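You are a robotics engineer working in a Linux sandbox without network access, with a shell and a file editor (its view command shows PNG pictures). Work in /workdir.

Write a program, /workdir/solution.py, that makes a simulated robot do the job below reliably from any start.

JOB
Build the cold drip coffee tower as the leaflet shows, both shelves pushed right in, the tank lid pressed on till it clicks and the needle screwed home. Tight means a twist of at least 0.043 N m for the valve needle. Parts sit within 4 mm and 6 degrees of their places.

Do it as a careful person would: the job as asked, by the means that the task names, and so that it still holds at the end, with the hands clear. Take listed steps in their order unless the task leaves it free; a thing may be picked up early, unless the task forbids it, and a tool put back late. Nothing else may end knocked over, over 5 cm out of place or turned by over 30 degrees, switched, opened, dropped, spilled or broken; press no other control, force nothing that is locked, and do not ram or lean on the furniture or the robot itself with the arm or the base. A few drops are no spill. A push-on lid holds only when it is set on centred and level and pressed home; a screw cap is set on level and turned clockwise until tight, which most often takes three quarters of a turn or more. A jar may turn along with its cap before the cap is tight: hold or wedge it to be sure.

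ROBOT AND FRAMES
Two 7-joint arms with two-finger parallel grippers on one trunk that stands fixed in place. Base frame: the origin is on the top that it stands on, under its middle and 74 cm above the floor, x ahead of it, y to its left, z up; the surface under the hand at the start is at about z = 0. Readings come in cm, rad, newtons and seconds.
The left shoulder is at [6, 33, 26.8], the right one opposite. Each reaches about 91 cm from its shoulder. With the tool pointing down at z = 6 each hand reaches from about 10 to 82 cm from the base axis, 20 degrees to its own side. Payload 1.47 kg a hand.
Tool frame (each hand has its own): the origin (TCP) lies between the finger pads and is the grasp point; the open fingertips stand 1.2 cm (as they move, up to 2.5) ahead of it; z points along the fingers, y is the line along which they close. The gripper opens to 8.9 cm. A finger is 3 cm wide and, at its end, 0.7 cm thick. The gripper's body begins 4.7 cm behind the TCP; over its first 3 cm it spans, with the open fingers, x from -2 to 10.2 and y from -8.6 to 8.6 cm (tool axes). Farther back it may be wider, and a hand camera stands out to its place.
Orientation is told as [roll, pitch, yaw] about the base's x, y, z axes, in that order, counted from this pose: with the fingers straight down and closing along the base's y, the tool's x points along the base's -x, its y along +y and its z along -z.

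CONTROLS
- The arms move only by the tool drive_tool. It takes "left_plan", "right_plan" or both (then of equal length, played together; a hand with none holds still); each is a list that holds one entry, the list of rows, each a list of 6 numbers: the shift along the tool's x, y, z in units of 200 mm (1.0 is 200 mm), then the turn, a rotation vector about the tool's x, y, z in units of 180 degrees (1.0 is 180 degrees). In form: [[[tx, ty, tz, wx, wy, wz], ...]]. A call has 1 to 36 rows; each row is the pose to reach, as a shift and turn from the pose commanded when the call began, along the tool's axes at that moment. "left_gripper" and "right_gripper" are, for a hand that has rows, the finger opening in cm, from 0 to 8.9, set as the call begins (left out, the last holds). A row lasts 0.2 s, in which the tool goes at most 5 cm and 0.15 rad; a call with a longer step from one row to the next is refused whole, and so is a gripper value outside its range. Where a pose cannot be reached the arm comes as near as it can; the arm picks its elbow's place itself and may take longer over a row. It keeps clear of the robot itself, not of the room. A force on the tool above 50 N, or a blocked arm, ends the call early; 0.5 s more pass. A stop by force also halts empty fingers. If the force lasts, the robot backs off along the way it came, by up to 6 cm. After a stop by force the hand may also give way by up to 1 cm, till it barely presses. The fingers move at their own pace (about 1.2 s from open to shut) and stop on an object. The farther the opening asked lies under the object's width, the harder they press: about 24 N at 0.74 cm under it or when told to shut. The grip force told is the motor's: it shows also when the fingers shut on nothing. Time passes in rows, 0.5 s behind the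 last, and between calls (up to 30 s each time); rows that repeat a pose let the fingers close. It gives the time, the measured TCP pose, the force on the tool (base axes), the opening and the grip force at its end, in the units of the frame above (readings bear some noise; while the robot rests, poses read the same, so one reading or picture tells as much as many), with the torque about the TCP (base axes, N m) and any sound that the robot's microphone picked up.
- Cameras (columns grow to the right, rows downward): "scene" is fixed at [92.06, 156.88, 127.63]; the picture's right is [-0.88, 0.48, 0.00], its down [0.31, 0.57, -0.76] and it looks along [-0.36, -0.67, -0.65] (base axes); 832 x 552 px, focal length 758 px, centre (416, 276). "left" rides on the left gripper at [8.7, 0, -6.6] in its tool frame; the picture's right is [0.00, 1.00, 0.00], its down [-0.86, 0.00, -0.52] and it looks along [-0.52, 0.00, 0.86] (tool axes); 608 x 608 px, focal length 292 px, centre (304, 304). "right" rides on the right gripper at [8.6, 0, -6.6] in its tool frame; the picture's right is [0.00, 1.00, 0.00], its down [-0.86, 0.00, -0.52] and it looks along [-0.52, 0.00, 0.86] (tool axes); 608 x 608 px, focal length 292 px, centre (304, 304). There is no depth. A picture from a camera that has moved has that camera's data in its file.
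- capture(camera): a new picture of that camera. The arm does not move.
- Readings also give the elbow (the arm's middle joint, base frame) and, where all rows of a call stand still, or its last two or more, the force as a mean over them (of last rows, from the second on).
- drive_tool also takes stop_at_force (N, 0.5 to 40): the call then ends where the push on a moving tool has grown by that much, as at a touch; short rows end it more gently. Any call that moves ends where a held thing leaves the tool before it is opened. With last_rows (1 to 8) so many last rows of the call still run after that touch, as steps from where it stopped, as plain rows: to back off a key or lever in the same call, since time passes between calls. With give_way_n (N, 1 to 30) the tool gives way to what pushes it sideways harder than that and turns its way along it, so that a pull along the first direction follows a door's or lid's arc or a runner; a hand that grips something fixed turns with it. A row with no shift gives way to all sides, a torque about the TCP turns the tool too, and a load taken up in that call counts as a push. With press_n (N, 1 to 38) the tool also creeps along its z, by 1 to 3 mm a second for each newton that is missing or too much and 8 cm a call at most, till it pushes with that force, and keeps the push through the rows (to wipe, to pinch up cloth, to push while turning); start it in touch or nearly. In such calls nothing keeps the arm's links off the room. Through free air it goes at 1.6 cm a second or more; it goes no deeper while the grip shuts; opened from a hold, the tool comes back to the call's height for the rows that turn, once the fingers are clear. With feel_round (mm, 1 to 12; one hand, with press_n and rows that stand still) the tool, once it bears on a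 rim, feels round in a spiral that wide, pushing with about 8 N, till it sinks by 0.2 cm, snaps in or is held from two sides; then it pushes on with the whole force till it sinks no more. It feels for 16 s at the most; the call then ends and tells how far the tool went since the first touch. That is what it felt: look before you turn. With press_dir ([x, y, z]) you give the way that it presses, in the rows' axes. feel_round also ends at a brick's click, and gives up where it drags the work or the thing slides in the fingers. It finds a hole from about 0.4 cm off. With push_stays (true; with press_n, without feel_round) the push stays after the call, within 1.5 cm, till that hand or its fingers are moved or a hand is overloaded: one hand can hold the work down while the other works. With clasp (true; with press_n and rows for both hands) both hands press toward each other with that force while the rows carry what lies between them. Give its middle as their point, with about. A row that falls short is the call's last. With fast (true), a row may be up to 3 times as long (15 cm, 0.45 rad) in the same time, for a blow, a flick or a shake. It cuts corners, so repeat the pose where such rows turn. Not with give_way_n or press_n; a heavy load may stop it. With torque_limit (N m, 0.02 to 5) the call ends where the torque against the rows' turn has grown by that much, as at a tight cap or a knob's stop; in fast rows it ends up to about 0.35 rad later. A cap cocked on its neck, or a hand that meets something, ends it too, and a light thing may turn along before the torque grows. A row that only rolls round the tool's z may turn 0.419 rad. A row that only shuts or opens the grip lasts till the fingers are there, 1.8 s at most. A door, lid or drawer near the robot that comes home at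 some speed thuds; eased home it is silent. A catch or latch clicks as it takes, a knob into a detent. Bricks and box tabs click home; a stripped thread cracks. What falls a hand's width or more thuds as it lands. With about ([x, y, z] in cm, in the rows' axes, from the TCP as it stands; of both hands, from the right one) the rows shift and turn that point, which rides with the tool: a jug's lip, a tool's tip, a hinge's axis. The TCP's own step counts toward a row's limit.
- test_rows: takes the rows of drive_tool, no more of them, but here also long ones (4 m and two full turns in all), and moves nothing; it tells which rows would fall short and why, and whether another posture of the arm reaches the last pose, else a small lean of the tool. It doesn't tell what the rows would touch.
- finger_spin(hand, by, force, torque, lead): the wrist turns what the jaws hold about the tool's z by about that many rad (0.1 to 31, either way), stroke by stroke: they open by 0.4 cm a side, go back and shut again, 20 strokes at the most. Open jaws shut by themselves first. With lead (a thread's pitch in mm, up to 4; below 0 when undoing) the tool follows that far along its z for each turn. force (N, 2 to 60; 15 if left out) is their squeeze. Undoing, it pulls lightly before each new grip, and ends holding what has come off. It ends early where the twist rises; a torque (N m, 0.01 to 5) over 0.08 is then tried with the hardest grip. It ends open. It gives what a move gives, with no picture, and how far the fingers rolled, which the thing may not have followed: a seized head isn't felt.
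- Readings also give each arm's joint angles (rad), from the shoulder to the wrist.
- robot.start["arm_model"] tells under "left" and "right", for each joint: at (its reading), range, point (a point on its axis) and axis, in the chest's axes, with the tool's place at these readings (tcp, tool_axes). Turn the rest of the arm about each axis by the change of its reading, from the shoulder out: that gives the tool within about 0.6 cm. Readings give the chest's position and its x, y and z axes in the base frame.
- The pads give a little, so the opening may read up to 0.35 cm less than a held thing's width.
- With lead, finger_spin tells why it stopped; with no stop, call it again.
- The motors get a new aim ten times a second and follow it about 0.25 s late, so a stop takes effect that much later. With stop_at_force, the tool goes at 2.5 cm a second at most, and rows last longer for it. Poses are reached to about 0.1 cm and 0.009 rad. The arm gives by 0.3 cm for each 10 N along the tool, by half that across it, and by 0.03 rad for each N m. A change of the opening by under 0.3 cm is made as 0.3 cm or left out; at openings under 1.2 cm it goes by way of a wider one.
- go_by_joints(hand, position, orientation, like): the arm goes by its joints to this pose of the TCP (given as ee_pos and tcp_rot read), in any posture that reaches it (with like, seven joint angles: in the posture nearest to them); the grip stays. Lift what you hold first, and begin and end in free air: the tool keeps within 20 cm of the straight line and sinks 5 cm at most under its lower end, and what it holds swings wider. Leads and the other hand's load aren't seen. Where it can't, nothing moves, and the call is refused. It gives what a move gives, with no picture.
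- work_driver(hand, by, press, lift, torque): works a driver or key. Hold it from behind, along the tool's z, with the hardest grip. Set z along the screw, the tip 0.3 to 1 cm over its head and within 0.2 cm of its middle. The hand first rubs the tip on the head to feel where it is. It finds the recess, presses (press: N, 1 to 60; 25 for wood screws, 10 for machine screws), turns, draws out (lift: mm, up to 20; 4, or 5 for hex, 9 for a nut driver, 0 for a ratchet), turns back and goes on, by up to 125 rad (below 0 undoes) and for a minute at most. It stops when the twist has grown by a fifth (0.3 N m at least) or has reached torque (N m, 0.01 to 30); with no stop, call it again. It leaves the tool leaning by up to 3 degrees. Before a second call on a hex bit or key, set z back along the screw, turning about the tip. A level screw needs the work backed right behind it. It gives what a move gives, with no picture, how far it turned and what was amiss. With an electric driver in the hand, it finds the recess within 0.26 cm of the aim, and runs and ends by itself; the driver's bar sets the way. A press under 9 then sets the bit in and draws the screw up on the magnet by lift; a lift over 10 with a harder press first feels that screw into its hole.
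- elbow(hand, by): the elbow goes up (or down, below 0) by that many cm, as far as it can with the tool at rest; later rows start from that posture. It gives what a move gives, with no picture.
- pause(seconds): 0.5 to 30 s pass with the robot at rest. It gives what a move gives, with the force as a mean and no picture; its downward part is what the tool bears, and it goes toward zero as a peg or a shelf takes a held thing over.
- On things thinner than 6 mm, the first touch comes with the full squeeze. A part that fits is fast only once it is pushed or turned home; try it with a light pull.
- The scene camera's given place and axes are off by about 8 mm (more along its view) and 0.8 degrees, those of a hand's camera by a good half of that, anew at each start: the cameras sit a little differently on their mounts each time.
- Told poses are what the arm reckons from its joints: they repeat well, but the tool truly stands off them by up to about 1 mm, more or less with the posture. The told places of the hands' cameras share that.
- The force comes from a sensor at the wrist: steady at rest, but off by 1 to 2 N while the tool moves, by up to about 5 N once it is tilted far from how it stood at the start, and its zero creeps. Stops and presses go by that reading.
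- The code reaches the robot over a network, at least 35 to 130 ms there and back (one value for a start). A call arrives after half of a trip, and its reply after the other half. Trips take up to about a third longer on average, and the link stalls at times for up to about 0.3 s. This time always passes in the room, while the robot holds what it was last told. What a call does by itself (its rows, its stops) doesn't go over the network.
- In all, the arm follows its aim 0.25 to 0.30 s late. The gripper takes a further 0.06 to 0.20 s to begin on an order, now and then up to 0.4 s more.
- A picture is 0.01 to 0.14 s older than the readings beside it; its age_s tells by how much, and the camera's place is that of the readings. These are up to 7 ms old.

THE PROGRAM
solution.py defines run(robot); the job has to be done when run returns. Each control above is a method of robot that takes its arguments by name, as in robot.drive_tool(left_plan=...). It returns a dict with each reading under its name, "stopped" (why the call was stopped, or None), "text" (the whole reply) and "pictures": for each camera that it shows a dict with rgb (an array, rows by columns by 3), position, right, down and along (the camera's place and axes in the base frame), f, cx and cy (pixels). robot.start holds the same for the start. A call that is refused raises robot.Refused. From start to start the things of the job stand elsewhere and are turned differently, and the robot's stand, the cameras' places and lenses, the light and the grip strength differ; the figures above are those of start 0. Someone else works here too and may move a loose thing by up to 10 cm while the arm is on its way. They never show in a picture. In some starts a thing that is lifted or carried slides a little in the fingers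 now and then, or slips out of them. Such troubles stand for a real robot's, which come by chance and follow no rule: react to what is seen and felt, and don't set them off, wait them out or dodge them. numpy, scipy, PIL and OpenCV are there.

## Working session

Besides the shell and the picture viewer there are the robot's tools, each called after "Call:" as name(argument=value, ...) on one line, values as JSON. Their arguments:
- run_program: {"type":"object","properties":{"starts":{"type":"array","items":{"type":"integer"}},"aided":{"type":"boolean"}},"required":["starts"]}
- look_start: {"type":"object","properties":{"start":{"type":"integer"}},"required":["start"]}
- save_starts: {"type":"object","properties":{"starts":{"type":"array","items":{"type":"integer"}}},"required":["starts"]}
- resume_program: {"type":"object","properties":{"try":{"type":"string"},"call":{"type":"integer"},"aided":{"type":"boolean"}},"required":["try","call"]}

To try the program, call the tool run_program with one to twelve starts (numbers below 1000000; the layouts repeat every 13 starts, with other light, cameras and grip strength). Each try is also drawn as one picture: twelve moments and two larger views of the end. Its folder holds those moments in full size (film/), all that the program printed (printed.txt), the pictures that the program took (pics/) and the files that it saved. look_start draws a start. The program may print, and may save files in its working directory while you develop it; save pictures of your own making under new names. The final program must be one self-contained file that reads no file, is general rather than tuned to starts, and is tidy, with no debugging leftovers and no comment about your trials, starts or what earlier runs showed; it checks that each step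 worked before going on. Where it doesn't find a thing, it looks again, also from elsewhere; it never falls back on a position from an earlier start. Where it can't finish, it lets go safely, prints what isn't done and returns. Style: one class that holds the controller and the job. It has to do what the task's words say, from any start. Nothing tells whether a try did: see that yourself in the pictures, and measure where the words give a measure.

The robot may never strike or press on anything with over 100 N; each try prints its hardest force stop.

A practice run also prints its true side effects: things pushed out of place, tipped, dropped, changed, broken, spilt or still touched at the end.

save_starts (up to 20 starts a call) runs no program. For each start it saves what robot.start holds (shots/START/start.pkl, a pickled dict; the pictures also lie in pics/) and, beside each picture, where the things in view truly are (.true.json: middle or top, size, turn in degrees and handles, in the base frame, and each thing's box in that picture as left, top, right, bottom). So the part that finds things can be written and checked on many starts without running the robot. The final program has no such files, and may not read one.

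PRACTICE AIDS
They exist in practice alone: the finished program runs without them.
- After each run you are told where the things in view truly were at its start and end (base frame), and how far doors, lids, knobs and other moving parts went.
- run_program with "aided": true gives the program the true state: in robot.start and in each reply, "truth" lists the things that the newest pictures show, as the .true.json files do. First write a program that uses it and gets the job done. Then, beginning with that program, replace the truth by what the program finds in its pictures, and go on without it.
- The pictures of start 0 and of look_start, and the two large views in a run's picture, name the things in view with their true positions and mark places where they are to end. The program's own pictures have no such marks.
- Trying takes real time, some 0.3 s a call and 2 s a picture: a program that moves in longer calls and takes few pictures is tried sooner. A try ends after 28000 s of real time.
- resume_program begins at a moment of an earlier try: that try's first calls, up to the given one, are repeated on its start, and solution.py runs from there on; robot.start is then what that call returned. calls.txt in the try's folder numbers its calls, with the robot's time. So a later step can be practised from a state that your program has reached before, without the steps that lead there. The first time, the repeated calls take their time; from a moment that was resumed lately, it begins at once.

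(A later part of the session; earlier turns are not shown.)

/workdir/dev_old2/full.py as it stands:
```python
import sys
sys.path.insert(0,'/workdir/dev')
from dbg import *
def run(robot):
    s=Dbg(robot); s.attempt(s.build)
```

```bash
cd /workdir; sed -n 1,340p dev/job.py
```

```text
from contextlib import suppress

from see import *

TURNS = np.arange(12) * np.pi / 6
# Width between the pads, and the height of the fingertips over the part's foot.
GRIPS = {"carafe": (5.76, 4.4), "ring": (5.76, 0.88), "collar": (5.18, 1.2), "glass": (4.96, 4.5),
         "basket": (5.34, 2.2), "plate": (1.3, 1.05), "nozzle": (5.18, 1.25), "tank": (5.76, 4.2),
         "lid": (5.78, 0.78), "base": (3.4, 1.2), "upright": (1.2, 20.7), "shelf": (2.78, 0.28), "needle": (2.36, 0)}
COLLAR_SQUEEZE = 3.6
UPRIGHTS = {"first upright": 5.2, "second upright": -5.2}
SHELVES = {"lower shelf": 10.67, "upper shelf": 22.2}
# What each round part sits on, and how deep it goes in there.
SEATS = {"carafe": ("base", 1.78), "ring": ("carafe", 0.8), "collar": ("lower shelf", 0.8), "glass": ("collar", 1.6),
         "basket": ("glass", 3.0), "plate": ("basket", 0.6), "nozzle": ("upper shelf", 1.15), "tank": ("nozzle", 1.1),
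         "lid": ("tank", 0.7), "needle": ("lid", 5.3)}
ORDER = ["carafe", "ring", *UPRIGHTS, "lower shelf", "collar", "glass", "basket", "plate", "upper shelf", "nozzle",
         "tank", "lid", "needle"]
LOOSE = [*SHELVES, *SEATS]
# The needle is tight at 0.043 N m; the strokes go on till the wrist reads well over that.
LEAST_TWIST, AMPLE_TWIST = 0.048, 0.055


def aimed(point, yaw, lean, seen):
    """The tool pose whose camera has a point at the place `seen` in its own frame."""
    pose = tool_pose((0, 0, 0), yaw, lean)
    return shifted(pose, np.asarray(point) - apply(pose @ CAMERA, seen))


def height_of(name):
    return max(slab[3] for slab in SHAPES[kind_of(name)][1])


def grasps_of(kind):
    """Tool poses in a part's own frame, each with its cost."""
    width, tips = GRIPS[kind]
    back = frame((0, 0, -tip_length(COLLAR_SQUEEZE if kind == "collar" else width)))
    if kind == "upright":
        return [(tool_pose(UP * tips, yaw) @ back, 0) for yaw in (np.pi / 2, -np.pi / 2)]
    if kind == "shelf":
        return [(tool_pose((0, y, tips + up), side * np.pi / 2, -side * lean) @ back, cost - side) for side in (1, -1)
                for lean, y, up, cost in ((0.1, -5.2, 0, 1), (0.3, -5.2, 0.27, 8), (-0.4, -4.7, 0.42, 16), (-0.75, -4.7, 0.85, 20))]
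    if kind == "needle":
        return [(tool_pose(UP * 7.75, np.pi, -angle) @ back @ frame((0.5, 0, deep)), cost)
                for angle, deep, cost in ((0.55, 0.48, 1), (0.8, 0.6, 0), (1.05, 0.76, 1), (1.3, 0.95, 2), (1.55, 0.8, 4))]
    if kind == "base":
        return [(tool_pose((0, y, tips + 1.2 * abs(lean)), yaw, lean) @ back, 10 * abs(lean))
                for lean in (0, 0.3, -0.3) for y in (4.3, -4.3) for yaw in (0, np.pi)]
    grasps = []
    for lean in (0, 0.2, 0.4, -0.25, -0.5):
        # A leaning finger's low corner has to clear a ledge under the grip.
        aside = 1.05 if kind == "collar" and lean >= 0 else 0.7 * np.sign(lean) * (kind in ("plate", "nozzle"))
        rise = 0.8 * abs(lean) * (kind in ("plate", "nozzle"))
        grasps += [(tool_pose(UP * (tips + rise), yaw, lean) @ back @ frame((aside, 0, 0)), 25 * abs(lean)) for yaw in TURNS]
    return grasps


def balls_round(name):
    """Spheres that cover a thing, in its own frame."""
    balls = []
    for x, y, low, high, half_x, half_y, _ in SHAPES[kind_of(name)][1]:
        radius = min(half_x, half_y, max((high - low) / 2, 1.0))
        along = [np.linspace(-half + radius, half - radius, int(np.ceil(half / radius))) if half > radius else [0]
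                 for half in (half_x, half_y, (high - low) / 2)]
        balls += [(x + i, y + j, (low + high) / 2 + k, 1.1 * radius) for i in along[0] for j in along[1] for k in along[2]]
    return np.array(balls)


class Job(See):
    def __init__(self, robot):
        super().__init__(robot)
        self.built = ["base"]
        self.ways_out = []
        self.table = None
        self.mark_room()

    def note(self, *a):
        pass

    # ---- finding things ----

    def reach_to(self, points, hand=None):
        """How far points lie from the axis of an arm."""
        return np.linalg.norm(np.asarray(points)[..., :2] - self.chains[hand or self.hand]["points"][0, :2], axis=-1)

    def view_point(self, point, distance, lowest, yaws=TURNS, costs=np.zeros(12)):
        """Looks at a point from about that distance, with the TCP no lower than `lowest`."""
        options = [(aimed(point, yaw, lean, distance * unit((0, -0.25, 1))), cost + 2 * abs(lean - 0.3))
                   for yaw, cost in zip(yaws, costs) for lean in (0, 0.2, 0.4, 0.6, 0.8)]
        poses = np.array([shifted(pose, UP * max(0, lowest - pose[2, 3])) for pose, _ in options])
        costs = np.array([cost for _, cost in options]) + 0.5 * np.maximum(0, 20 - self.reach_to(poses[:, :3, 3]))
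        try:
            self.go(poses[:, None], FULL_OPEN, costs=costs, least=2.5)
        except RuntimeError:
            return []
        return [self.look()]

    def find(self, name, views, near=None, least=0.3):
        pose, merit = self.search(views, name, near)
        self.note("search", name, merit, pose)
        if merit > least:
            self.things[name] = pose
            self.astray.pop(name, None)
        return merit > least

    def hunt(self, name, last):
        """Looks for a thing round the place where it last was, then all round the table."""
        self.things.pop(name, None)
        self.astray[name] = last
        middle, views = self.things["base"][:3, 3] if "base" in self.things else last, []
        spots = [(last, 30, TURNS[:6]), (last, 40, TURNS[6:])]
        spots += [(middle + radius * heading(angle), 50, TURNS) for radius in (22, 48) for angle in TURNS[1::2]]
        for spot, distance, yaws in spots:
            view = self.view_point(spot, distance, 0.7 * distance, yaws)
            views += view
            if view and self.find(name, view, least=0.45):
                return
        if not self.find(name, views):
            raise RuntimeError(f"the {name} is nowhere to be seen")

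    def calibrate(self, views):
        """Measures the base together with the camera's place on the hand."""
        for reach in (1.5, 0.5):
            self.things["base"], self.mounts[self.hand], found = self.fit(
                views, "base", self.things["base"], ON_TABLE, reach, mount_slack=np.repeat([0.5, 0.01], 3))
        self.note("calibrated", found, self.things["base"], self.mounts[self.hand][:3, 3])
        return found > 0.6

    def swap_hands(self):
        self.hand = HANDS[self.hand == "left"]

    def park(self):
        """Takes the arm up and out of the other arm's way."""
        shoulder = self.chains[self.hand]["points"][0]
        options = [(tool_pose(shoulder * [1, 1, 0] + 41 * UP + radius * heading(bearing), bearing + turn),
                    0.2 * (35 - radius) + 4 * abs(bearing - 0.8 * np.sign(shoulder[1])))
                   for bearing in np.arange(-0.8, 0.9, 0.2) for radius in (27, 35) for turn in (2, 3, 4)]
        self.go([[pose] for pose, _ in options], FULL_OPEN, costs=np.array([cost for _, cost in options]), least=4)

    def survey(self):
        """Finds all things; the arm nearer to the base is to build."""
        views = []
        for self.hand in HANDS:
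            self.line(shifted(self.aim, UP * (42 - self.aim[2, 3])))
        for self.hand, side in zip(HANDS, (1, -1)):
            self.go([[aimed((36, side * 30, 0), side * np.pi / 2, 0.54, (0, 0, 54))]], FULL_OPEN)
            views.append(self.look())
        for name in ("rack", "leaflet", "base"):
            self.find(name, views)
        if "base" not in self.things:
            self.hunt("base", np.array([40.0, 0, 0]))
        self.mark_room()
        base = self.things["base"][:3, 3]
        self.hand = HANDS[int(base[1] > 0)]
        self.park()
        self.swap_hands()
        views = [view for view in views if view["hand"] == self.hand]
        for angle in TURNS[::2]:
            views += self.view_point(base + 30 * heading(angle), 50, 36)
        self.calibrate(views)
        if self.find("leaflet", views, least=0.1):
            self.find("leaflet", views + self.view_point(self.things["leaflet"][:3, 3], 50, 36), least=0.1)
        for name in [name for name in ["rack", *LOOSE] if not self.find(name, views)]:
            self.hunt(name, base)
        self.mark_room()
        feet = [pose[:3, 3] for pose in self.things.values()] + [chain["points"][0] for chain in self.chains.values()]
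        self.table = ConvexHull(np.array(feet)[:, :2]).equations
        self.things["block"] = self.things.pop("rack")
        for name, x in zip(UPRIGHTS, RACK_SLOTS):
            self.things[name] = self.things["block"] @ frame((x, 0, 0.6))
        return views

    def measure_base(self, views=()):
        """Measures the base from close by on all sides, and settles which side is its front."""
        for _ in range(3):
            close, aside = [], np.array([0, -0.3, 0.3, -0.6, 0.6])
            for yaw in TURNS[::3]:
                close += self.view_point(self.things["base"][:3, 3] + 2.6 * UP, 22, 11, yaw + aside, 3 * np.abs(aside))
            if self.find("base", close, self.things["base"][:3, 3]) and self.calibrate([*views, *close]):
                return self.choose_front()
            views = ()
            self.hunt("base", self.things["base"][:3, 3])
        raise RuntimeError("the base could not be measured")

    def refit(self, view, name, slack, reach=0.3, least=0.35):
        """Measures a thing anew near its known place; tells whether it is there."""
        before = self.things[name]
        pose, _, found = self.fit([view], name, before, slack, reach)
        self.note("refit", name, found, pose[:3, 3] - before[:3, 3], pose)
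        if found > least:
            self.things[name] = pose
        return found > least

    # ---- handling ----

    def settle(self, goal):
        """Drives to a pose; gives the correction for what the arm still stood off it."""
        self.line(goal, hold=2)
        error = goal @ np.linalg.inv(self.measured())
        self.line(error @ goal, hold=2)
        return error

    def back_out(self):
        while self.ways_out:
            with suppress(OutOfReach):
                self.line(self.ways_out.pop(), step=2)

    def let_go(self, opening):
        self.things[self.held] = self.measured() @ self.hold
        self.held, self.load = None, np.zeros((0, 4))
        self.grip(opening)

    def locate(self, name, least=0.42):
        """Measures a part that is to be picked; looks for it anew if it has left its place."""
        view, last = self.look(), self.things[name][:3, 3]
        turned, raised = name not in SEATS or name == "needle", last[2] > 0.7
        if self.refit(view, name, [1, 1, 0.5 * raised, 0, 0, 0.1 * turned], 0.5, least):
            return True
        self.back_out()
        if name in UPRIGHTS:
            block = self.things["block"]
            self.hunt("block", block[:3, 3])
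            for upright in set(UPRIGHTS) - set(self.built):
                self.things[upright] = self.things["block"] @ np.linalg.inv(block) @ self.things[upright]
        elif not self.find(name, [view], last, 0.45):
            self.hunt(name, last * [1, 1, 0])
        return False

    def grasp(self, name, onward=()):
        """Shuts the fingers on a part, in a posture from which it can be moved by those offsets; gives the grasp."""
        kind = kind_of(name)
        grasps, costs = zip(*grasps_of(kind))
        width, lift = GRIPS[kind][0], UP * (6 if name in UPRIGHTS else 9)
        opening, squeeze = min(width + 2.2, FULL_OPEN), COLLAR_SQUEEZE if name == "collar" else 0
        for _ in range(5):
            if name in self.astray:
                self.hunt(name, self.astray[name])
            self.grip(opening)
            routes = [[shifted(self.things[name] @ grasp, offset) for offset in (lift, lift / 2, 0 * lift, *onward)]
                      for grasp in grasps]
            on_tower = name in SEATS and name not in self.built and apart(self.things[name], self.things["base"]) < 3
            near, least = ([name, *self.neighbours(name)], -0.5) if on_tower else ([name], 0.3)
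            grasp = grasps[self.go(routes, opening, near, np.array(costs), least)]
            if not self.locate(name):
                continue
            self.ways_out = [shifted(self.things[name] @ grasp, lift)]
            self.line(shifted(self.things[name] @ grasp, UP * 4))
            blocked = self.line(self.things[name] @ grasp, step=0.5, hold=2, stop_at_force=6)
            if name not in UPRIGHTS and not self.locate(name, 0.27):
                continue
            miss = (np.linalg.inv(self.things[name] @ grasp) @ self.measured())[:3, 3]
            if np.abs(miss[:2]).max() > 0.15 and not blocked:
                self.line(self.things[name] @ grasp, step=0.5, hold=2)
            if abs(miss[2]) < 0.25 and abs(self.grip(squeeze) - (squeeze or width)) < 0.45:
                self.note("grip", name, self.reading("opening"), self.reading("gripper_force"), miss)
                return grasp
            self.note("missed", name, miss, self.reading("opening"))
            self.grip(opening)
            self.back_out()
        raise RuntimeError("it could not be gripped")

    def pick(self, name):
        grasp, balls = self.grasp(name), balls_round(name)
        hold = np.linalg.inv(self.measured()) @ self.things.pop(name)
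        self.held, self.hold = name, shifted(hold, (0, -(hold @ grasp)[1, 3], 0))
        self.load = np.c_[apply(self.hold, balls[:, :3]), balls[:, 3]]
        self.line(shifted(self.aim, UP * 2.5), step=0.4)
        self.back_out()

    def check_hold(self, view):
        """Measures how the held thing sits in the fingers, where it may have slid."""
        tool, opening = view["tool"], float(self.reading("opening"))
        if opening < (COLLAR_SQUEEZE if self.held == "collar" else GRIPS[kind_of(self.held)][0]) - 0.7:
            self.lose()
        squash = np.diag([1, opening / GRIPS["collar"][0] if self.held == "collar" else 1, 1, 1])
        expected, hanging = tool @ squash @ self.hold, self.held in UPRIGHTS

        def change_within(slack, reach):
            pose, _, found = self.fit([view], self.held, expected, slack, reach, tool)
            change = np.linalg.inv(tool) @ pose @ np.linalg.inv(expected) @ tool
            self.note("hold", self.held, found, change[:3, 3], np.degrees(Rotation.from_matrix(change[:3, :3]).as_rotvec()))
            return change, found

        firm, firm_found = change_within([0.3, 0.05, 0.005, 0.01, 0.1 if hanging else 0.002, 0.01], 0.3)
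        slid, slid_found = change_within([0.5, 0.05, 0.005 if hanging else 0.5, 0.01, 0.1, 0.01], 0.7)
        plain = abs(slid[2, 3]) > 0.2 or abs(slid[0, 2]) > 0.045
        if max(firm_found, slid_found) < 0.35:
            raise RuntimeError("it does not sit in the fingers as it should")
        self.hold = (slid if slid_found > firm_found + (0.04 if plain else 0.22) else firm) @ self.hold

    def lower(self, place, depth, stride=0.11):
        """Lowers the held thing into a place, feeling round for the way in."""
        goal = place @ np.linalg.inv(self.hold)
        self.line(shifted(goal, UP * (self.aim[2, 3] - goal[2, 3])))
        self.ways_out.append(self.aim)
        self.line(shifted(goal, UP * (depth + 2)))
        if self.line(shifted(goal, UP * (depth + 0.35)), step=0.4, stop_at_force=4):
            raise RuntimeError("something is in its way")
        goal = self.settle(shifted(goal, UP * (depth + 0.35))) @ goal
        for x, y in ((0, 0), (1, 0), (-1, 0), (0, 1), (0, -1), (2, 0), (-2, 0)):
            aside = stride * apply(standing((0, 0, 0), yaw_of(goal)), (x, y, 0))
            self.line(shifted(goal, aside + UP * (depth + 0.35)), step=0.5)
            self.line(shifted(goal, aside - 0.4 * UP), step=0.1, stop_at_force=3)
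            high = (self.measured() @ self.hold)[2, 3] - place[2, 3]
            self.note("lowered", (x, y), high, self.reading("ft_force"))
            if high < (0.8 if self.held in UPRIGHTS else min(0.35, depth / 2)):
                return
            self.line(shifted(goal, aside + UP * (depth + 0.35)), step=0.5)
        raise RuntimeError("it does not go in")

    def table_spots(self, middle, spacing):
        """Points of a grid round `middle` that are surely on the table."""
        spots = middle * [1, 1, 0] + spacing * np.array([(i, j, 0) for i in range(-12, 13) for j in range(-12, 13)])
        return spots[(spots[:, :2] @ self.table[:, :2].T + self.table[:, 2]).max(axis=1) < 1]

    def set_down(self, builder, site=None):
        """Puts the held part on a free spot that the building arm reaches well, away from the tower's site."""
        site = self.things["base"][:3, 3] if site is None else site
        name, spots = self.held, self.table_spots(site, 3.5)
        if name in UPRIGHTS:
            return self.plant(name, "block", RACK_SLOTS[list(UPRIGHTS).index(name)], 0.6)
        faults = [np.abs(self.reach_to(spots, builder) - 42) - 10, self.reach_to(spots) - 62,
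                  32 - self.reach_to(spots, HANDS[builder == "left"]), 24 - np.linalg.norm(spots, axis=1),
                  22 - np.linalg.norm(spots - site, axis=1), 2 * (9 - distance_to(self.obstacles(), spots + UP))]
        costs = 0.1 * (np.maximum(faults, 0) ** 2).sum(axis=0)
        best = np.argsort(costs)[:12]
        places = [standing(spots[i], yaw) @ AT_REST.get(name, np.eye(4)) for i in best for yaw in TURNS[::2]]
        routes = [[shifted(place @ np.linalg.inv(self.hold), UP * z) for z in (9, 4, 0)] for place in places]
        index = self.go(routes, FULL_OPEN, costs=np.repeat(costs[best], 6), least=1.5)
        self.ways_out = [self.aim]
        self.line(routes[index][1])
        self.line(shifted(routes[index][2], -0.4 * UP), step=0.25, stop_at_force=3)
        self.let_go(GRIPS[kind_of(name)][0] + 2)
        self.things[name] = places[index]
        self.back_out()

    def fetch(self, name):
        """The other arm brings over a part that the building arm cannot take."""
        builder = self.hand
        self.park()
```

```bash
cd /workdir; sed -n 340,680p dev/job.py; cat dev/dbg.py dev/full.py dev/ov.py
```

```text
        self.park()
        self.swap_hands()
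        try:
            self.pick(name)
            self.set_down(builder)
        finally:
            self.back_out()
            self.park()
            self.hand = builder

    # ---- the base ----

    def make_room(self):
        """Slides the base outward if it stands too near the arm to build on; tells whether it did."""
        base = self.things["base"]
        if self.reach_to(base[:3, 3]) > 27:
            return False
        balls, options = balls_round("base"), []
        for spot in self.table_spots(base[:3, 3], 1.5):
            swept = apply(base, balls[:, :3]) + np.linspace(0.3, 1, 6)[:, None, None] * (spot - base[:3, 3])
            blocking, cost = [], 0.2 * np.linalg.norm(spot - base[:3, 3]) + 0.5 * max(0, 33 - self.reach_to(spot))
            for name, pose in self.things.items():
                shape = self.solids_of(name, pose)
                near = distance_to(shape, spot + 2 * UP) < (0 if name in ORDER[:2] else 11)
                if name != "base" and (near or distance_to(shape, swept).min() < 2.8):
                    blocking.append(name)
            if self.reach_to(spot) > 27.5 and set(blocking) <= set(LOOSE):
                options.append((cost + 3 * len(blocking), blocking, spot))
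        if not options:
            return False
        _, blocking, spot = min(options, key=lambda option: option[0])
        self.note("site", spot, blocking)
        for name in blocking:
            self.pick(name)
            self.set_down(self.hand, spot)
        self.drag_base(spot)
        return True

    def drag_base(self, spot):
        """Takes the base by the wall of its hollow and slides it to a spot, bearing part of its weight."""
        way = spot - self.things["base"][:3, 3]
        self.grasp("base", [way / 3, 2 * way / 3, way, way + 9 * UP])
        start, rise, free = self.aim, 0.3, self.reading("ft_force")
        if np.linalg.norm(self.things["base"][:3, 3] + way - spot) < 1:
            self.line(shifted(start, rise * UP))
            for share in np.linspace(0, 1, int(np.linalg.norm(way) / 2) + 2)[1:]:
                blocked = self.line(shifted(start, share * way + rise * UP), step=0.3, stop_at_force=20)
                drag = self.reading("ft_force") - free
                self.note("drag", share, rise, drag, blocked)
                if blocked or np.linalg.norm(drag) > 20:
                    break
                rise = np.clip(rise + 0.02 * (drag[2] + 5), 0.2, 0.8)
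        self.things["base"] = shifted(self.things["base"], (self.measured() - start)[:3, 3] * [1, 1, 0])
        self.grip(GRIPS["base"][0] + 1.5)
        self.ways_out = [shifted(self.aim, 9 * UP)]
        self.back_out()
        self.locate("base")

    def shelf_route(self, base, name, hold):
        goal = base @ frame(UP * SHELVES[name]) @ np.linalg.inv(hold)
        return [shifted(goal, -out * base[:3, 1]) for out in (9, 4.5, 0)]

    def choose_front(self):
        """The base is the same from both sides: the front is where the shelves go in with most room."""
        sides = [self.things["base"] @ standing((0, 0, 0), yaw) for yaw in (0, np.pi)]
        hold = np.linalg.inv(grasps_of("shelf")[0][0])
        for base in sorted(sides, key=lambda side: abs(self.reach_to(apply(side, (0, -10, 0))) - 45)):
            try:
                for name in SHELVES:
                    self.choose([self.shelf_route(base, name, hold)], GRIPS["shelf"][0], UPRIGHTS)
            except RuntimeError:
                continue
            self.things["base"] = base
            return
        raise RuntimeError("the shelves cannot be pushed in from either side")

    # ---- building ----

    def line_up(self, places, depth, top, back, near):
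        """Goes to where the held thing and its support are seen together; gives the best of some places."""
        routes = []
        for place in places:
            goal = place @ np.linalg.inv(self.hold)
            above = shifted(goal, UP * (top + 3 - place[2, 3]))
            routes.append([shifted(above, -back * heading(yaw_of(goal))), above, shifted(goal, UP * depth), goal])
        place = places[self.go(routes, float(self.reading("opening")), near, least=-0.5)]
        self.ways_out = [self.aim]
        view = self.look()
        self.check_hold(view)
        return place, view

    def check_support(self, view, name, slack):
        """Measures the part that the hand is lined up with, from elsewhere if need be."""
        if self.refit(view, name, slack):
            return
        lined_up, opening, self.ways_out = self.aim, float(self.reading("opening")), []
        if self.seen_in_place(name, slack):
            self.go([[lined_up]], opening, [name], least=-0.5)
            self.ways_out = [self.aim]
            return
        if self.built == ["base"]:
            self.measure_base()
        raise RuntimeError(f"the {name} is not where it was")

    def neighbours(self, name):
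        """The parts of the tower that the hand has to come close to with this one."""
        return [part for part in self.built if part not in UPRIGHTS or name == "collar"]

    def seat_of(self, name):
        support, depth = SEATS[name]
        return self.things[support][:3, 3] + UP * (height_of(support) - depth)

    def stack(self, name):
        """Sets a round part into the one below it."""
        support, depth = SEATS[name]
        between = name in ("collar", "glass", "basket", "plate", "nozzle")
        yaws = yaw_of(self.things["base"]) - yaw_of(np.linalg.inv(self.hold)) + TURNS[::6 if between else 1]
        top = max(self.things[part][2, 3] + height_of(part) for part in self.built)
        place, view = self.line_up([standing(self.seat_of(name), yaw) for yaw in yaws], depth, top,
                                   0 if name == "needle" else 6, self.neighbours(name))
        self.check_support(view, support, [0.15, 0.15, 0, 0, 0, 0])
        place[:3, 3] = self.seat_of(name)
        self.lower(place, depth, 0.3 if name == "needle" else 0.11)
        self.let_go(GRIPS[name][0] + 1.0)
        self.things[name] = shifted(place, -1.1 * UP * (name == "needle"))
        self.back_out()
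        self.check_seat(name, [0.3, 0.3, 0.3, 0, 0, 0])

    def seen_in_place(self, name, slack):
        """Measures a part of the tower from new viewpoints; tells whether it is there."""
        top = self.things[name][:3, 3] + UP * height_of(name)
        return any(self.refit(view, name, slack) for yaws in (TURNS[:6], TURNS[6:])
                   for view in self.view_point(top, 26, top[2] + 4, yaws))

    def check_seat(self, name, slack):
        place = self.things[name]
        if not self.refit(self.look(), name, slack) and not self.seen_in_place(name, slack):
            self.astray[name] = self.things.pop(name)[:3, 3] * [1, 1, 0]
            raise RuntimeError("it is not to be seen in its place")
        if np.abs(self.things[name] - place)[:3, 3].max() > 0.35:
            raise RuntimeError("it does not sit right")

    def plant(self, name, support="base", x=None, foot=0.9):
        """Stands an upright in a slot of the base, or back in the parts block."""
        slot = frame((UPRIGHTS[name] if x is None else x, 0, foot))
        _, view = self.line_up([self.things[support] @ slot], 1.7, height_of(support), 0, [support, "carafe", "ring"])
        self.check_support(view, support, [0.05, 0.05, 0, 0, 0, 0.002])
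        self.lower(self.things[support] @ slot, 1.7)
        self.let_go(3.0)
        self.things[name], self.ways_out = self.things[support] @ slot, []
        self.line(shifted(self.aim, UP * 7))
        self.check_seat(name, [0.2, 0.2, 0.3, 0, 0, 0.02])

    def slide(self, name):
        """Pushes a shelf into the slots of the uprights, a little higher or lower where it sticks."""
        base = self.things["base"]
        inward = base[:3, 1]
        route = self.shelf_route(base, name, self.hold)
        if route[0][:3, 2] @ inward < 0:
            raise OutOfReach("it needs another grip")
        self.go([route], GRIPS["shelf"][0], self.built)
        self.check_hold(self.look())
        out, _, goal = self.shelf_route(base, name, self.hold)
        self.line(shifted(goal, -6.8 * inward))
        self.ways_out = [out]
        if self.line(shifted(goal, -4.3 * inward), step=0.3, stop_at_force=4):
            raise RuntimeError("it does not go between the uprights")
        error = self.settle(shifted(goal, -4.3 * inward))
        for rise in (0, 0.08, -0.08, 0.16, -0.16):
            goal = error @ self.shelf_route(base, name, self.hold)[-1]
            self.line(shifted(self.aim, UP * (goal[2, 3] + rise - self.aim[2, 3])))
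            self.line(shifted(goal, rise * UP + 0.25 * inward), step=0.12, stop_at_force=4)
            self.check_hold(self.look())
            self.note("slid", rise, (np.linalg.inv(base) @ self.measured() @ self.hold)[:3, 3], self.reading("ft_force") @ base[:3, :3])
            if (np.linalg.inv(base) @ self.measured() @ self.hold)[1, 3] > -0.1:
                break
            self.line(shifted(self.aim, -0.8 * inward), step=0.2)
        else:
            raise RuntimeError("it sticks in the slots")
        self.let_go(4.5)
        self.things[name], self.ways_out = base @ frame(UP * (SHELVES[name] - 0.03)), []
        self.line(shifted(self.aim, 1.5 * UP - 5 * inward))
        self.check_seat(name, [0.1, 0.3, 0.05, 0, 0, 0.02])

    def clicked(self):
        return "snap" in self.sounds or "click" in self.sounds

    def press_lid(self):
        """Presses the lid on with the shut fingers, harder each time, till it has clicked."""
        if self.clicked():
            return
        self.grip(0)
        touches = [tool_pose(self.things["lid"][:3, 3] + UP * (1.6 + tip_length(0)), yaw) for yaw in TURNS]
        touch = touches[self.go([[shifted(pose, 3 * UP), pose] for pose in touches], 0, ["lid"])]
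        self.ways_out = [self.aim]
        self.line(shifted(touch, 0.7 * UP))
        self.line(shifted(touch, -0.6 * UP), step=0.1, stop_at_force=3)
        for force in (10, 16, 22, 30, 38):
            if not self.clicked():
                self.call("drive_tool", **{f"{self.hand}_plan": [[[0] * 6] * 4]}, press_n=force)
        self.aims[self.hand] = self.measured()
        self.back_out()
        if not self.clicked():
            raise RuntimeError("it did not click")

    def screw_needle(self):
        """Screws the needle home in short strokes, pressing so that the tank holds against the twist."""
        self.grip(4.0)
        level = self.things["lid"][2, 3] + 1.6 + 0.9 + tip_length(GRIPS["needle"][0])
        axis = self.things["needle"][:3, 3] * [1, 1, 0] + UP * level
        routes = [[tool_pose(axis + 3 * UP, yaw)] + [tool_pose(axis, yaw + turn) for turn in (0, 0.7, 0, -0.7)] for yaw in TURNS]
        yaw = TURNS[self.go(routes, 4.0, ["needle", "lid"])]
        self.ways_out = [self.aim]
        self.check_support(self.look(), "needle", [0.1, 0.1, 0.3, 0, 0, 0])
        axis[:2] = self.things["needle"][:2, 3]
        if self.line(tool_pose(axis, yaw), step=0.3, stop_at_force=4):
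            raise RuntimeError("the fingers do not go round its head")
        aside, inward, seated, twists = np.zeros(3), self.things["base"][:3, 1], False, [0.0]
        for _ in range(45):
            self.line(tool_pose(axis, yaw + 0.7))
            if abs(self.grip(0) - GRIPS["needle"][0]) > 0.45:
                self.grip(3.6)
                raise RuntimeError("its head is not between the fingers")
            self.line(tool_pose(axis + aside - UP * (0.8 if seated else 0.35), yaw - 0.7), hold=3)
            push, twist = self.reading("ft_force"), self.reading("torque")[2]
            self.line(tool_pose(axis + aside, yaw - 0.7), opening=3.6, hold=3)
            push, twist = push - self.reading("ft_force"), twist - self.reading("torque")[2]
            self.note("stroke", seated, aside @ self.things["base"][:3, :3], push @ self.things["base"][:3, :3], twist)
            twists += [twist] * seated
            if np.mean(twists[-2:]) > AMPLE_TWIST or len(twists) > 7:
                break
            seated = bool(twist > 0.028)
            # The hand is kept bearing lightly inward, so that the strokes do not work the shelf out.
            aside = np.clip(aside + 0.04 * (push + 0.4 * inward) * [1, 1, 0], -0.25, 0.25)
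        self.back_out()
        home = self.things["needle"][2, 3] = self.things["lid"][2, 3] + 1.6 - 7.0
        self.check_support(self.look(), "needle", [0.1, 0.1, 0.3, 0, 0, 0])
        if self.things["needle"][2, 3] > home + 0.35:
            raise RuntimeError("it is not home")
        if np.convolve(twists, (0.5, 0.5)).max() < LEAST_TWIST:
            raise RuntimeError("it did not come tight")

    def shelf_is_in(self, name):
        """Looks from the front at whether a shelf is right in."""
        base = self.things["base"]
        aside = np.array([0, -0.4, 0.4, -0.8, 0.8])
        views = self.view_point(apply(base, (0, -3, SHELVES[name])), 27, SHELVES[name] + 3,
                                yaw_of(base) + np.pi / 2 + aside, 3 * np.abs(aside))
        if not views or not self.refit(views[0], name, [0.2, 0.4, 0.02, 0, 0, 0.05]):
            return False
        place = np.linalg.inv(base) @ self.things[name]
        self.note("shelf", name, place)
        return place[1, 3] - 5.2 * abs(yaw_of(place)) > -0.22

    def push_shelves(self):
        """Pushes a shelf that has worked loose back in, by the end of its tab."""
        base = self.things["base"]
        inward = base[:3, 1]
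        for name, level in SHELVES.items():
            if self.shelf_is_in(name):
                continue
            self.grip(0)
            touches = [base @ tool_pose((0, -6.2, level + 0.5), side * np.pi / 2, -side * lean)
                       @ frame((1.5 * side, 0, -tip_length(0))) for side in (1, -1) for lean in (0.35, 0.6, 0.85)]
            touch = touches[self.go([[shifted(pose, -3 * inward), pose] for pose in touches], 0, [name])]
            self.ways_out = [self.aim]
            self.line(shifted(touch, 0.4 * inward), step=0.12, stop_at_force=3)
            self.back_out()
            if not self.shelf_is_in(name):
                raise RuntimeError(f"the {name} is not right in")

    def assemble(self, name):
        """Takes a part to its place; after a mishap it looks again, takes a new grip or seeks the part."""
        for attempt in range(7):
            try:
                if not self.held:
                    self.pick(name)
                (self.stack if name in SEATS else self.plant if name in UPRIGHTS else self.slide)(name)
                self.built.append(name)
                return
            except RuntimeError as trouble:
                print(f"{name}: {trouble}")
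                hopeless = isinstance(trouble, OutOfReach) and (self.held is None or name not in UPRIGHTS)
            try:
                self.back_out()
                if self.held and (hopeless or attempt % 2):
                    self.set_down(self.hand)
                elif not self.held and hopeless and attempt % 2 and name in self.things:
                    self.fetch(name)
            except RuntimeError as trouble:
                print(f"{name}: {trouble}")
        raise RuntimeError(f"the {name} is not in its place")

    def persist(self, subject, step):
        """Does a step, anew after a mishap."""
        for _ in range(3):
            try:
                return step()
            except RuntimeError as trouble:
                print(f"{subject}: {trouble}")
            self.back_out()
            if self.held:
                self.set_down(self.hand)
        raise RuntimeError(f"the work on the {subject} failed")

    def build(self):
        views = self.survey()
        for _ in range(3):
            if not self.persist("base", self.make_room):
                break
            views = []
        self.measure_base(views)
        for name in ORDER:
            self.sounds = ""
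            self.assemble(name)
            if name == "lid":
                self.persist(name, self.press_lid)
        self.persist("needle", self.screw_needle)
        self.persist("shelves", self.push_shelves)

    def put_away(self):
        """Puts down what the hand still holds and takes it clear."""
        for step in (self.back_out, lambda: self.held and self.set_down(self.hand), self.park):
            try:
                step()
            except (RuntimeError, self.robot.Refused) as trouble:
                print(f"clearing away: {trouble}")

    def work(self):
        try:
            self.build()
            print("The tower is built.")
        except (RuntimeError, self.robot.Refused) as trouble:
            missing = [name for name in ORDER if name not in self.built]
            print(f"Not finished: {trouble}. Parts not in place: {', '.join(missing) or 'none'}.")
        self.put_away()
import pickle,time,os,glob,traceback
import job
from job import *
np.set_printoptions(precision=2,suppress=True,linewidth=200)
def fmt(a):
    if isinstance(a,np.ndarray) and a.shape==(4,4): return f"[{a[0,3]:.2f} {a[1,3]:.2f} {a[2,3]:.2f} y{np.degrees(yaw_of(a)):.1f} t{np.degrees(np.arccos(min(1,abs(a[2,2])))):.1f}]"
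    if isinstance(a,(float,np.floating)): return f"{a:.2f}"
    return str(a)
class Dbg(Job):
    ncall=0; loud=False
    def __init__(s,robot):
        Job.__init__(s,robot); job.print=s.say
    def note(s,*a):
        t=' '.join([f"#{s.ncall}",*map(fmt,a)])
        open('log.txt','a').write(t+'\n')
        if s.loud: print(t)
    def say(s,*a):
        s.note(*a)
        if not s.loud: print(' '.join([f"#{s.ncall}",*map(fmt,a)])[:170])
    def call(s,control,**a):
        before=s.reading('joint angles'); n=s.state.get('time')
        try: o=Job.call(s,control,**a)
        except (RuntimeError,s.robot.Refused) as e:
            s.ncall+=isinstance(e,RuntimeError); (s.note if 'no way' in str(e) else s.say)('CALL',control,str(e)[:150]); s.note('   from',before,'to',np.array(a.get('like',0))); raise
        s.ncall+=1
        if control=='go_by_joints':
            q=s.reading('joint angles'); d=np.abs(s.arm_balls(q)[1]-s.arm_balls(np.array(a['like']))[1]).max()
            if o['stopped'] or d>5: s.note('GO off by',d,'from',before,'plan',np.array(a['like']),'got',q,o['stopped'])
        if control=='capture' and a['camera']!='scene':
            h=a['camera']; pic=dict(o['pictures'][h]); pic.update(truth=o.get('truth'),tool=s.measured(h),opening=float(s.reading('opening',h)),hand=h,q=s.reading('joint angles',h),things=dict(s.things),held=s.held,hold=s.hold,mount=s.mounts[h])
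            pic['rgb']=cv2.imencode('.png',np.ascontiguousarray(pic['rgb']))[1]
            pickle.dump(pic,open(f'v{s.ncall:03d}.pkl','wb'))
        x=s.extra()
        if any(w in x for w in('leant','heard: th','heard: cr','passed its limit','above','blocked','left the','short by')): s.say('!!',control,x)
        return o
    def extra(s):
        x=[l[:160] for l in s.state['text'].split('\n') if not l.startswith(('time','left_','right_','chest','left joints','right joints','hardest'))]
        return ' / '.join(x).replace('the force on the tool changed by as much as was asked; the commanded pose now lies on the row','FORCE')
    def sh(s,tag=''):
        h=s.hand; o=s.state
        s.say(f"{tag} p{o[h+'_ee_pos']} e{s.measured()[:3,3]-s.aim[:3,3]} F{o[h+'_ft_force']} T{o[h+'_torque']} w{o[h+'_opening']} g{o[h+'_gripper_force']} {s.extra()}")
    def ts(s,*ks):
        tr=s.state.get('truth') or []
        if tr: s.note('   TRUE',' | '.join(f"{t['name'].split()[-1]} {t['centre'][:2]} z{t['foot_top_z']} y{t['yaw']} t{t['tilt']}" for t in tr if t['name'].split()[-1] in ks))
    def check_hold(s,view):
        s.ts(kind_of(s.held)); Job.check_hold(s,view); s.note('   belief',s.measured()@s.hold)
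    def check_seat(s,name,slack):
        try: Job.check_seat(s,name,slack)
        finally: s.ts(kind_of(name))
    def save(s,name):
        d={k:v for k,v in s.__dict__.items() if k not in('robot','state')}
        pickle.dump(d,open(f'st_{name.replace(" ","")}.pkl','wb')); s.note('SAVED',name,s.state['time'])
    def restore(s,run,name):
        s.__dict__.update(pickle.load(open(glob.glob(f'/workdir/runs/{run:03d}_*/st_{name.replace(" ","")}.pkl')[0],'rb')))
    def assemble(s,name): s.save(name); Job.assemble(s,name)
    def shelf_is_in(s,name):
        r=Job.shelf_is_in(s,name); s.ts('shelf','tank','base','needle'); return r
    def screw_needle(s): s.save('screw'); Job.screw_needle(s)
    def rest(s,name):
        for n in ORDER[ORDER.index(name):]:
            s.sounds=''; s.assemble(n)
            if n=='lid': s.persist('lid',s.press_lid)
        s.persist('needle',s.screw_needle); s.persist('shelves',s.push_shelves); s.park()
    def attempt(s,f,*a):
        t=time.process_time()
        try: f(*a); s.say('DONE',f'cpu {time.process_time()-t:.0f}')
        except RuntimeError as e: s.say('GAVE UP',e,[x.name for x in traceback.extract_tb(e.__traceback__)[1:]])
import sys
sys.path.insert(0,'/workdir/dev')
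from dbg import *
def run(robot):
    s=Dbg(robot); s.attempt(s.work)
"""ov.py run call[:name,name[:zoom]] ... -> /tmp/a.png ; overlays of the program's own belief"""
import sys,glob; sys.path.insert(0,'/workdir/dev')
from offline import *
from job import *
def load(run,call):
    d=sorted(glob.glob(f'/workdir/runs/{int(run):03d}_*'))[0] if '_' not in str(run) else glob.glob(f'/workdir/runs/*{run}')[0]
    p=pickle.load(open(f'{d}/v{int(call):03d}.pkl','rb'))
    if p['rgb'].ndim<3: p['rgb']=cv2.imdecode(p['rgb'],1)
    return p
class R:
    class Refused(Exception): pass
    def __init__(r): r.start=pickle.load(open('/workdir/shots/0/start.pkl','rb'))
    def capture(r,camera):
        p=r.p; T=p['tool']
        return {'pictures':{camera:p},camera+'_ee_pos':T[:3,3],camera+'_tcp_rot':Rotation.from_matrix(T[:3,:3]@TOOL_DOWN).as_euler('xyz'),camera+'_opening':p['opening'],camera+'_joint angles':p['q']}
def setup(p,s=None):
    s=s or Job(R()); s.robot.p=p; s.hand=p['hand']; s.things=dict(p['things']); s.held=p['held']; s.hold=p['hold']; s.mounts[s.hand]=p['mount']
    return s,s.look()
def crop(s,v,p,items,size=500,pad=14,dots=True):
    pts=[s.project(v,apply(T,s.visible_edges(v,n,T)[:,:3])) for n,T in items]
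    allp=np.vstack(pts+[np.zeros((0,2))])
    if len(allp): c=(allp.min(0)+allp.max(0))/2; h=np.ptp(allp,axis=0).max()/2+pad
    else: c=np.array([304,304]); h=304
    z=size/2/h; M=np.array([[z,0,size/2-z*c[0]],[0,z,size/2-z*c[1]]])
    im=cv2.warpAffine(np.ascontiguousarray(p['rgb']),M,(size,size),flags=cv2.INTER_CUBIC)
    if dots:
        for q,col in zip(pts,[(255,0,0),(0,255,0),(255,0,255),(0,255,255)]*4):
            for x,y in q@M[:,:2].T+M[:,2]: cv2.circle(im,(int(round(x*16)),int(round(y*16))),14,col,-1,cv2.LINE_AA,4)
    return im
def sheet(ims,cols=3,fn='/tmp/a.png'):
    cols=min(cols,len(ims)); ims=ims+[np.zeros_like(ims[0])]*(-len(ims)%cols)
    cv2.imwrite(fn,np.vstack([np.hstack(ims[i:i+cols]) for i in range(0,len(ims),cols)])[...,::-1])
if __name__=='__main__':
    ims=[]
    for a in sys.argv[2:]:
        c,*r=a.split(':'); p=load(sys.argv[1],c); s,v=setup(p); names=r[0].replace('_',' ').split(',') if r else []
        ims.append(crop(s,v,p,[(n,v['tool']@s.hold if n==s.held else s.things[n]) for n in names],dots=len(r)<2))
    sheet(ims)
```

```bash
cd /workdir; cat /tmp/ed.py; cat /tmp/all.sh; cat /tmp/k.py; cat dev/fake.py; cat dev/offline.py; ls runs | tail -22; ls shots
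```

```text
def sub(fn,a,b):
    fn='/workdir/dev/'+fn; s=open(fn).read(); assert s.count(a)==1,(fn,a,s.count(a)); open(fn,'w').write(s.replace(a,b))
def method(fn,name,new):
    """replace a whole method"""
    import re
    fn='/workdir/dev/'+fn; s=open(fn).read(); i=s.index(f'    def {name}(self'); m=re.search(r'\n\n(    def |    # ----|    @|\n)|\Z',s[i:]); j=i+m.start()
    open(fn,'w').write(s[:i]+new.strip('\n')+(s[j:] if j<len(s) else '\n'))
export OMP_NUM_THREADS=1 OPENBLAS_NUM_THREADS=1
python3 ${1:-/tmp/k.py} 0 1 2 3 4 5 > /tmp/k1.txt 2>&1 &  python3 ${1:-/tmp/k.py} 6 7 8 9 10 11 12 > /tmp/k2.txt 2>&1; wait; cat /tmp/k1.txt /tmp/k2.txt
import sys,os; sys.path.insert(0,'/workdir/dev'); os.environ['OMP_NUM_THREADS']='1'
from fake import *
import traceback
F=fake(Job)
for st in map(int,sys.argv[1:]):
    s=F(st); t=time.time(); s.now=''
    try:
        s.build()
        print(st,'ok',len(s.looks),'missed views',s.nov,f'{time.time()-t:.0f}s dist {s.robot.dist:.0f}',*s.odd,flush=True)
    except RuntimeError as e: print(st,'FAILED',s.now,s.held,e,[f.name for f in traceback.extract_tb(e.__traceback__)[2:]],flush=True)
"""Kinematic stand-in for the robot, with perfect perception."""
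import pickle,time,copy,types
import job
from job import *
np.set_printoptions(precision=2,suppress=True,linewidth=200)
LAY=pickle.load(open('/workdir/dev/layouts.pkl','rb'))
LAY[2]['leaflet']=standing((8.5,65.6,0),np.radians(84))@AT_REST['leaflet']
for L in LAY.values() if isinstance(LAY,dict) else LAY: L['lower shelf']=L.pop('first shelf'); L['upper shelf']=L.pop('second shelf')
class Robot:
    class Refused(Exception): pass
    def __init__(r,st):
        r.start=pickle.load(open(f'/workdir/shots/{st}/start.pkl','rb')); r.k=Core(r); r.log=[]; r.w={h:8.9 for h in HANDS}; r.width=None; r.dist=0
        r.q={h:np.array(r.start[h+'_joint angles']) for h in HANDS}; r.T={h:r.k.measured(h) for h in HANDS}
        for h in HANDS:
            lo,hi=np.transpose(r.start['arm_model'][h]['range']); r.k.chains[h].update(low=lo-.1,high=hi+.1)
    def reply(r,text='',stopped=None):
        o=dict(text=text,stopped=stopped,heard='snap')
        for h in HANDS:
            T=r.T[h]; o.update({h+'_ee_pos':T[:3,3].copy(),h+'_tcp_rot':Rotation.from_matrix(T[:3,:3]@TOOL_DOWN).as_euler('xyz'),h+'_joint angles':r.q[h].copy(),h+'_opening':r.w[h],h+'_ft_force':np.zeros(3),h+'_torque':np.array([0,0,.1*(r.w[h]<3)]),h+'_gripper_force':0})
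        return o
    def go_by_joints(r,hand,position,orientation,like):
        r.dist+=np.abs(like-r.q[hand]).max(); r.log+=[(hand,q) for q in np.linspace(r.q[hand],like,8)]
        r.q[hand]=np.array(like); r.T[hand]=frame(position,Rotation.from_euler('xyz',orientation).as_matrix()@TOOL_DOWN); return r.reply()
    def drive_tool(r,**a):
        for h in HANDS:
            if h+'_plan' not in a: continue
            T0=r.T[h]; r.k.hand=h
            if h+'_gripper' in a: r.w[h]=max(a[h+'_gripper'],r.width or 0) if a[h+'_gripper']<r.w[h] else a[h+'_gripper']
            for row in np.array(a[h+'_plan'][0]):
                G=T0@frame(row[:3]*20,Rotation.from_rotvec(row[3:]*np.pi).as_matrix())
                q,ok=r.k.inverse(G[None],r.q[h][None],6)
                if not ok[0] or np.abs(q[0]-r.q[h]).max()>1.5: return r.reply('short by')
                r.q[h]=q[0]; r.T[h]=G; r.log.append((h,q[0]))
        return r.reply()
def fake(cls):
    class Fake(cls):
        def __init__(s,st,true=None):
            cls.__init__(s,Robot(st)); s.true=copy.deepcopy(true or LAY[st%13]); s.looks=[]
        def grip(s,w):
            s.robot.width=None if w>s.robot.w[s.hand] else job.GRIPS[kind_of(s.now)][0] if w==0 and s.picking else None
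            return cls.grip(s,w)
        picking=False
        def grasp(s,name,*a,**k):
            s.now=name; s.picking=True
            try:
                g=cls.grasp(s,name,*a,**k)
                if name=='base' or (g[2,2]>-.99 and name in SEATS and name!='needle'): print('   grasp',name,g[:3,3],g[2,0].round(2))
                return g
            finally: s.picking=False
        def drag_base(s,spot): s.now='drag'; print('   drag',s.things['base'][:2,3],spot[:2],s.reach_to(spot).round()); cls.drag_base(s,spot); s.true['base']=s.things['base']
        def set_down(s,*b): print('   set down',s.held,s.hand); cls.set_down(s,*b)
        def travel(s,way):
            if way[0][5]*way[-1][5]<0: s.odd=s.odd+[s.now.replace(' ','')[:7]+'*'*bool(s.held)+'+-'[int(way[-1][5]<0)]]
            return cls.travel(s,way)
        odd=[]
        def view_point(s,*a):
            n,s.now=s.now,''; v=cls.view_point(s,*a); s.now=n; s.nov+=not v; return v
        nov=0
        def choose(s,routes,opening,near=(),costs=0.,least=.3):
            try: return cls.choose(s,routes,opening,near,costs,least)
            except RuntimeError:
                if s.now!='':
                    R=np.array(routes); g=s.hand_gap(R.reshape(-1,4,4),opening,near).reshape(R.shape[:2]); i=g.min(1).argmax()
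                    sh=s.chains[s.hand]['points'][0]; out=[]
                    for P in R[i]:
                        q,c=s.postures(np.tile(P,(200,1,1,1)),s.guesses(np.tile(P,(200,1,1))),opening); out.append(f"r{np.linalg.norm(P[:2,3]-sh[:2]):.0f}z{P[2,3]:.0f}:{c.min():.1f}({(c<50).sum()})")
                    print('   FAIL',s.now,s.held,'handgap',g[i],*out)
                raise
        def screw_needle(s): s.now='needle'; s.picking=True; cls.screw_needle(s); s.picking=False
        seen=()
        def shelf_is_in(s,name): s.now='push'; cls.shelf_is_in(s,name); r=name in s.seen; s.seen=s.seen+(name,); return r
        def choose_front(s): s.now='front'; cls.choose_front(s)
        def look(s): s.looks.append((s.hand,s.measured())); return dict(hand=s.hand,tool=s.measured())
        def search(s,views,name,near=None,**k): return (s.true[name],1.) if name in s.true else (s.things[name],1.)
        def fit(s,views,name,pose,*a,**k): return pose,s.mounts[s.hand],1.
    return Fake
"""Replays saved pictures through the production look()."""
import pickle,glob,time,types
from see import *
from mont import mont
np.set_printoptions(precision=2,suppress=True,linewidth=200)
def bot(st=0,cls=See):
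    r=types.SimpleNamespace(start=pickle.load(open(f'/workdir/shots/{st}/start.pkl','rb')),Refused=ValueError); return cls(r)
def replay(s,f):
    p=pickle.load(open(f,'rb')) if isinstance(f,str) else f
    if 'tcp' in p: p['tool']=frame(*p['tcp']); p.setdefault('hand','left')
    h=s.hand=p['hand']; T=p['tool']
    rep={'pictures':{h:p},h+'_ee_pos':T[:3,3],h+'_tcp_rot':Rotation.from_matrix(T[:3,:3]@TOOL_DOWN).as_euler('xyz'),h+'_opening':p['opening']}
    if 'q' in p: rep[h+'_joint angles']=p['q']
    s.robot.capture=lambda camera:rep
    v=s.look(); v['rgb']=p['rgb']; v['truth']=p.get('truth'); return v
def truths(vs):
    out={}
    for v in vs:
        for t in v['truth'] if isinstance(v,dict) else v:
            L=out.setdefault(t['name'].split()[-1],[])
            T=standing([*t['centre'][:2],t['foot_top_z'][0]],np.radians(t['yaw']))
            if 'shelf' in t['name']: T=T@frame((0,1.6,0))
            if not any(np.linalg.norm(T[:2,3]-U[:2,3])<1 for U in L): L.append(T)
    return out
def draw(s,v,items,size=500,pad=15,crop=True):
    P=[]
    for name,pose in items:
        E=s.visible_edges(v,name,pose)
        if not len(E): continue
        at=s.project(v,apply(pose,E[:,:3])); n=unit(s.project(v,apply(pose,E[:,:3]+.01*E[:,3:]))-at)[:,::-1]*[-1,1]
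        o,g=find_edges(v['lab'],at,n,1.5); P.append(np.c_[at,(np.abs(o)<.9)&(g>1.2)])
    P=np.vstack(P) if P else np.array([[0,0,0],[607,607,0.]])
    lo=np.clip(P[:,:2].min(0)-pad,0,607).astype(int) if crop else np.zeros(2,int); hi=np.clip(P[:,:2].max(0)+pad,0,607).astype(int) if crop else np.full(2,608); z=size/max(hi-lo)
    im=cv2.resize(v['rgb'][lo[1]:hi[1],lo[0]:hi[0]],None,fx=z,fy=z,interpolation=cv2.INTER_CUBIC)
    for x,y,g in P: cv2.circle(im,tuple(((np.array([x,y])-lo+.5)*z*16-8).astype(int).tolist()),12,(0,255,0) if g else (255,0,0),-1,cv2.LINE_AA,4)
    return im
037_start0
038_start0
038_start17
038_start21
038_start6
039_start0
040_start6
041_start0
041_start15
041_start16
041_start6
042_start0
043_start15
044_start26
044_start27
044_start30
044_start33
044_start34
044_start35
044_start36
044_start37
044_start38
0
1
10
1000
11
12
13
14
15
16
17
18
19
2
20
21
22
23
24
25
26
3
32
4
45
5
5004
6
7
8
9
```

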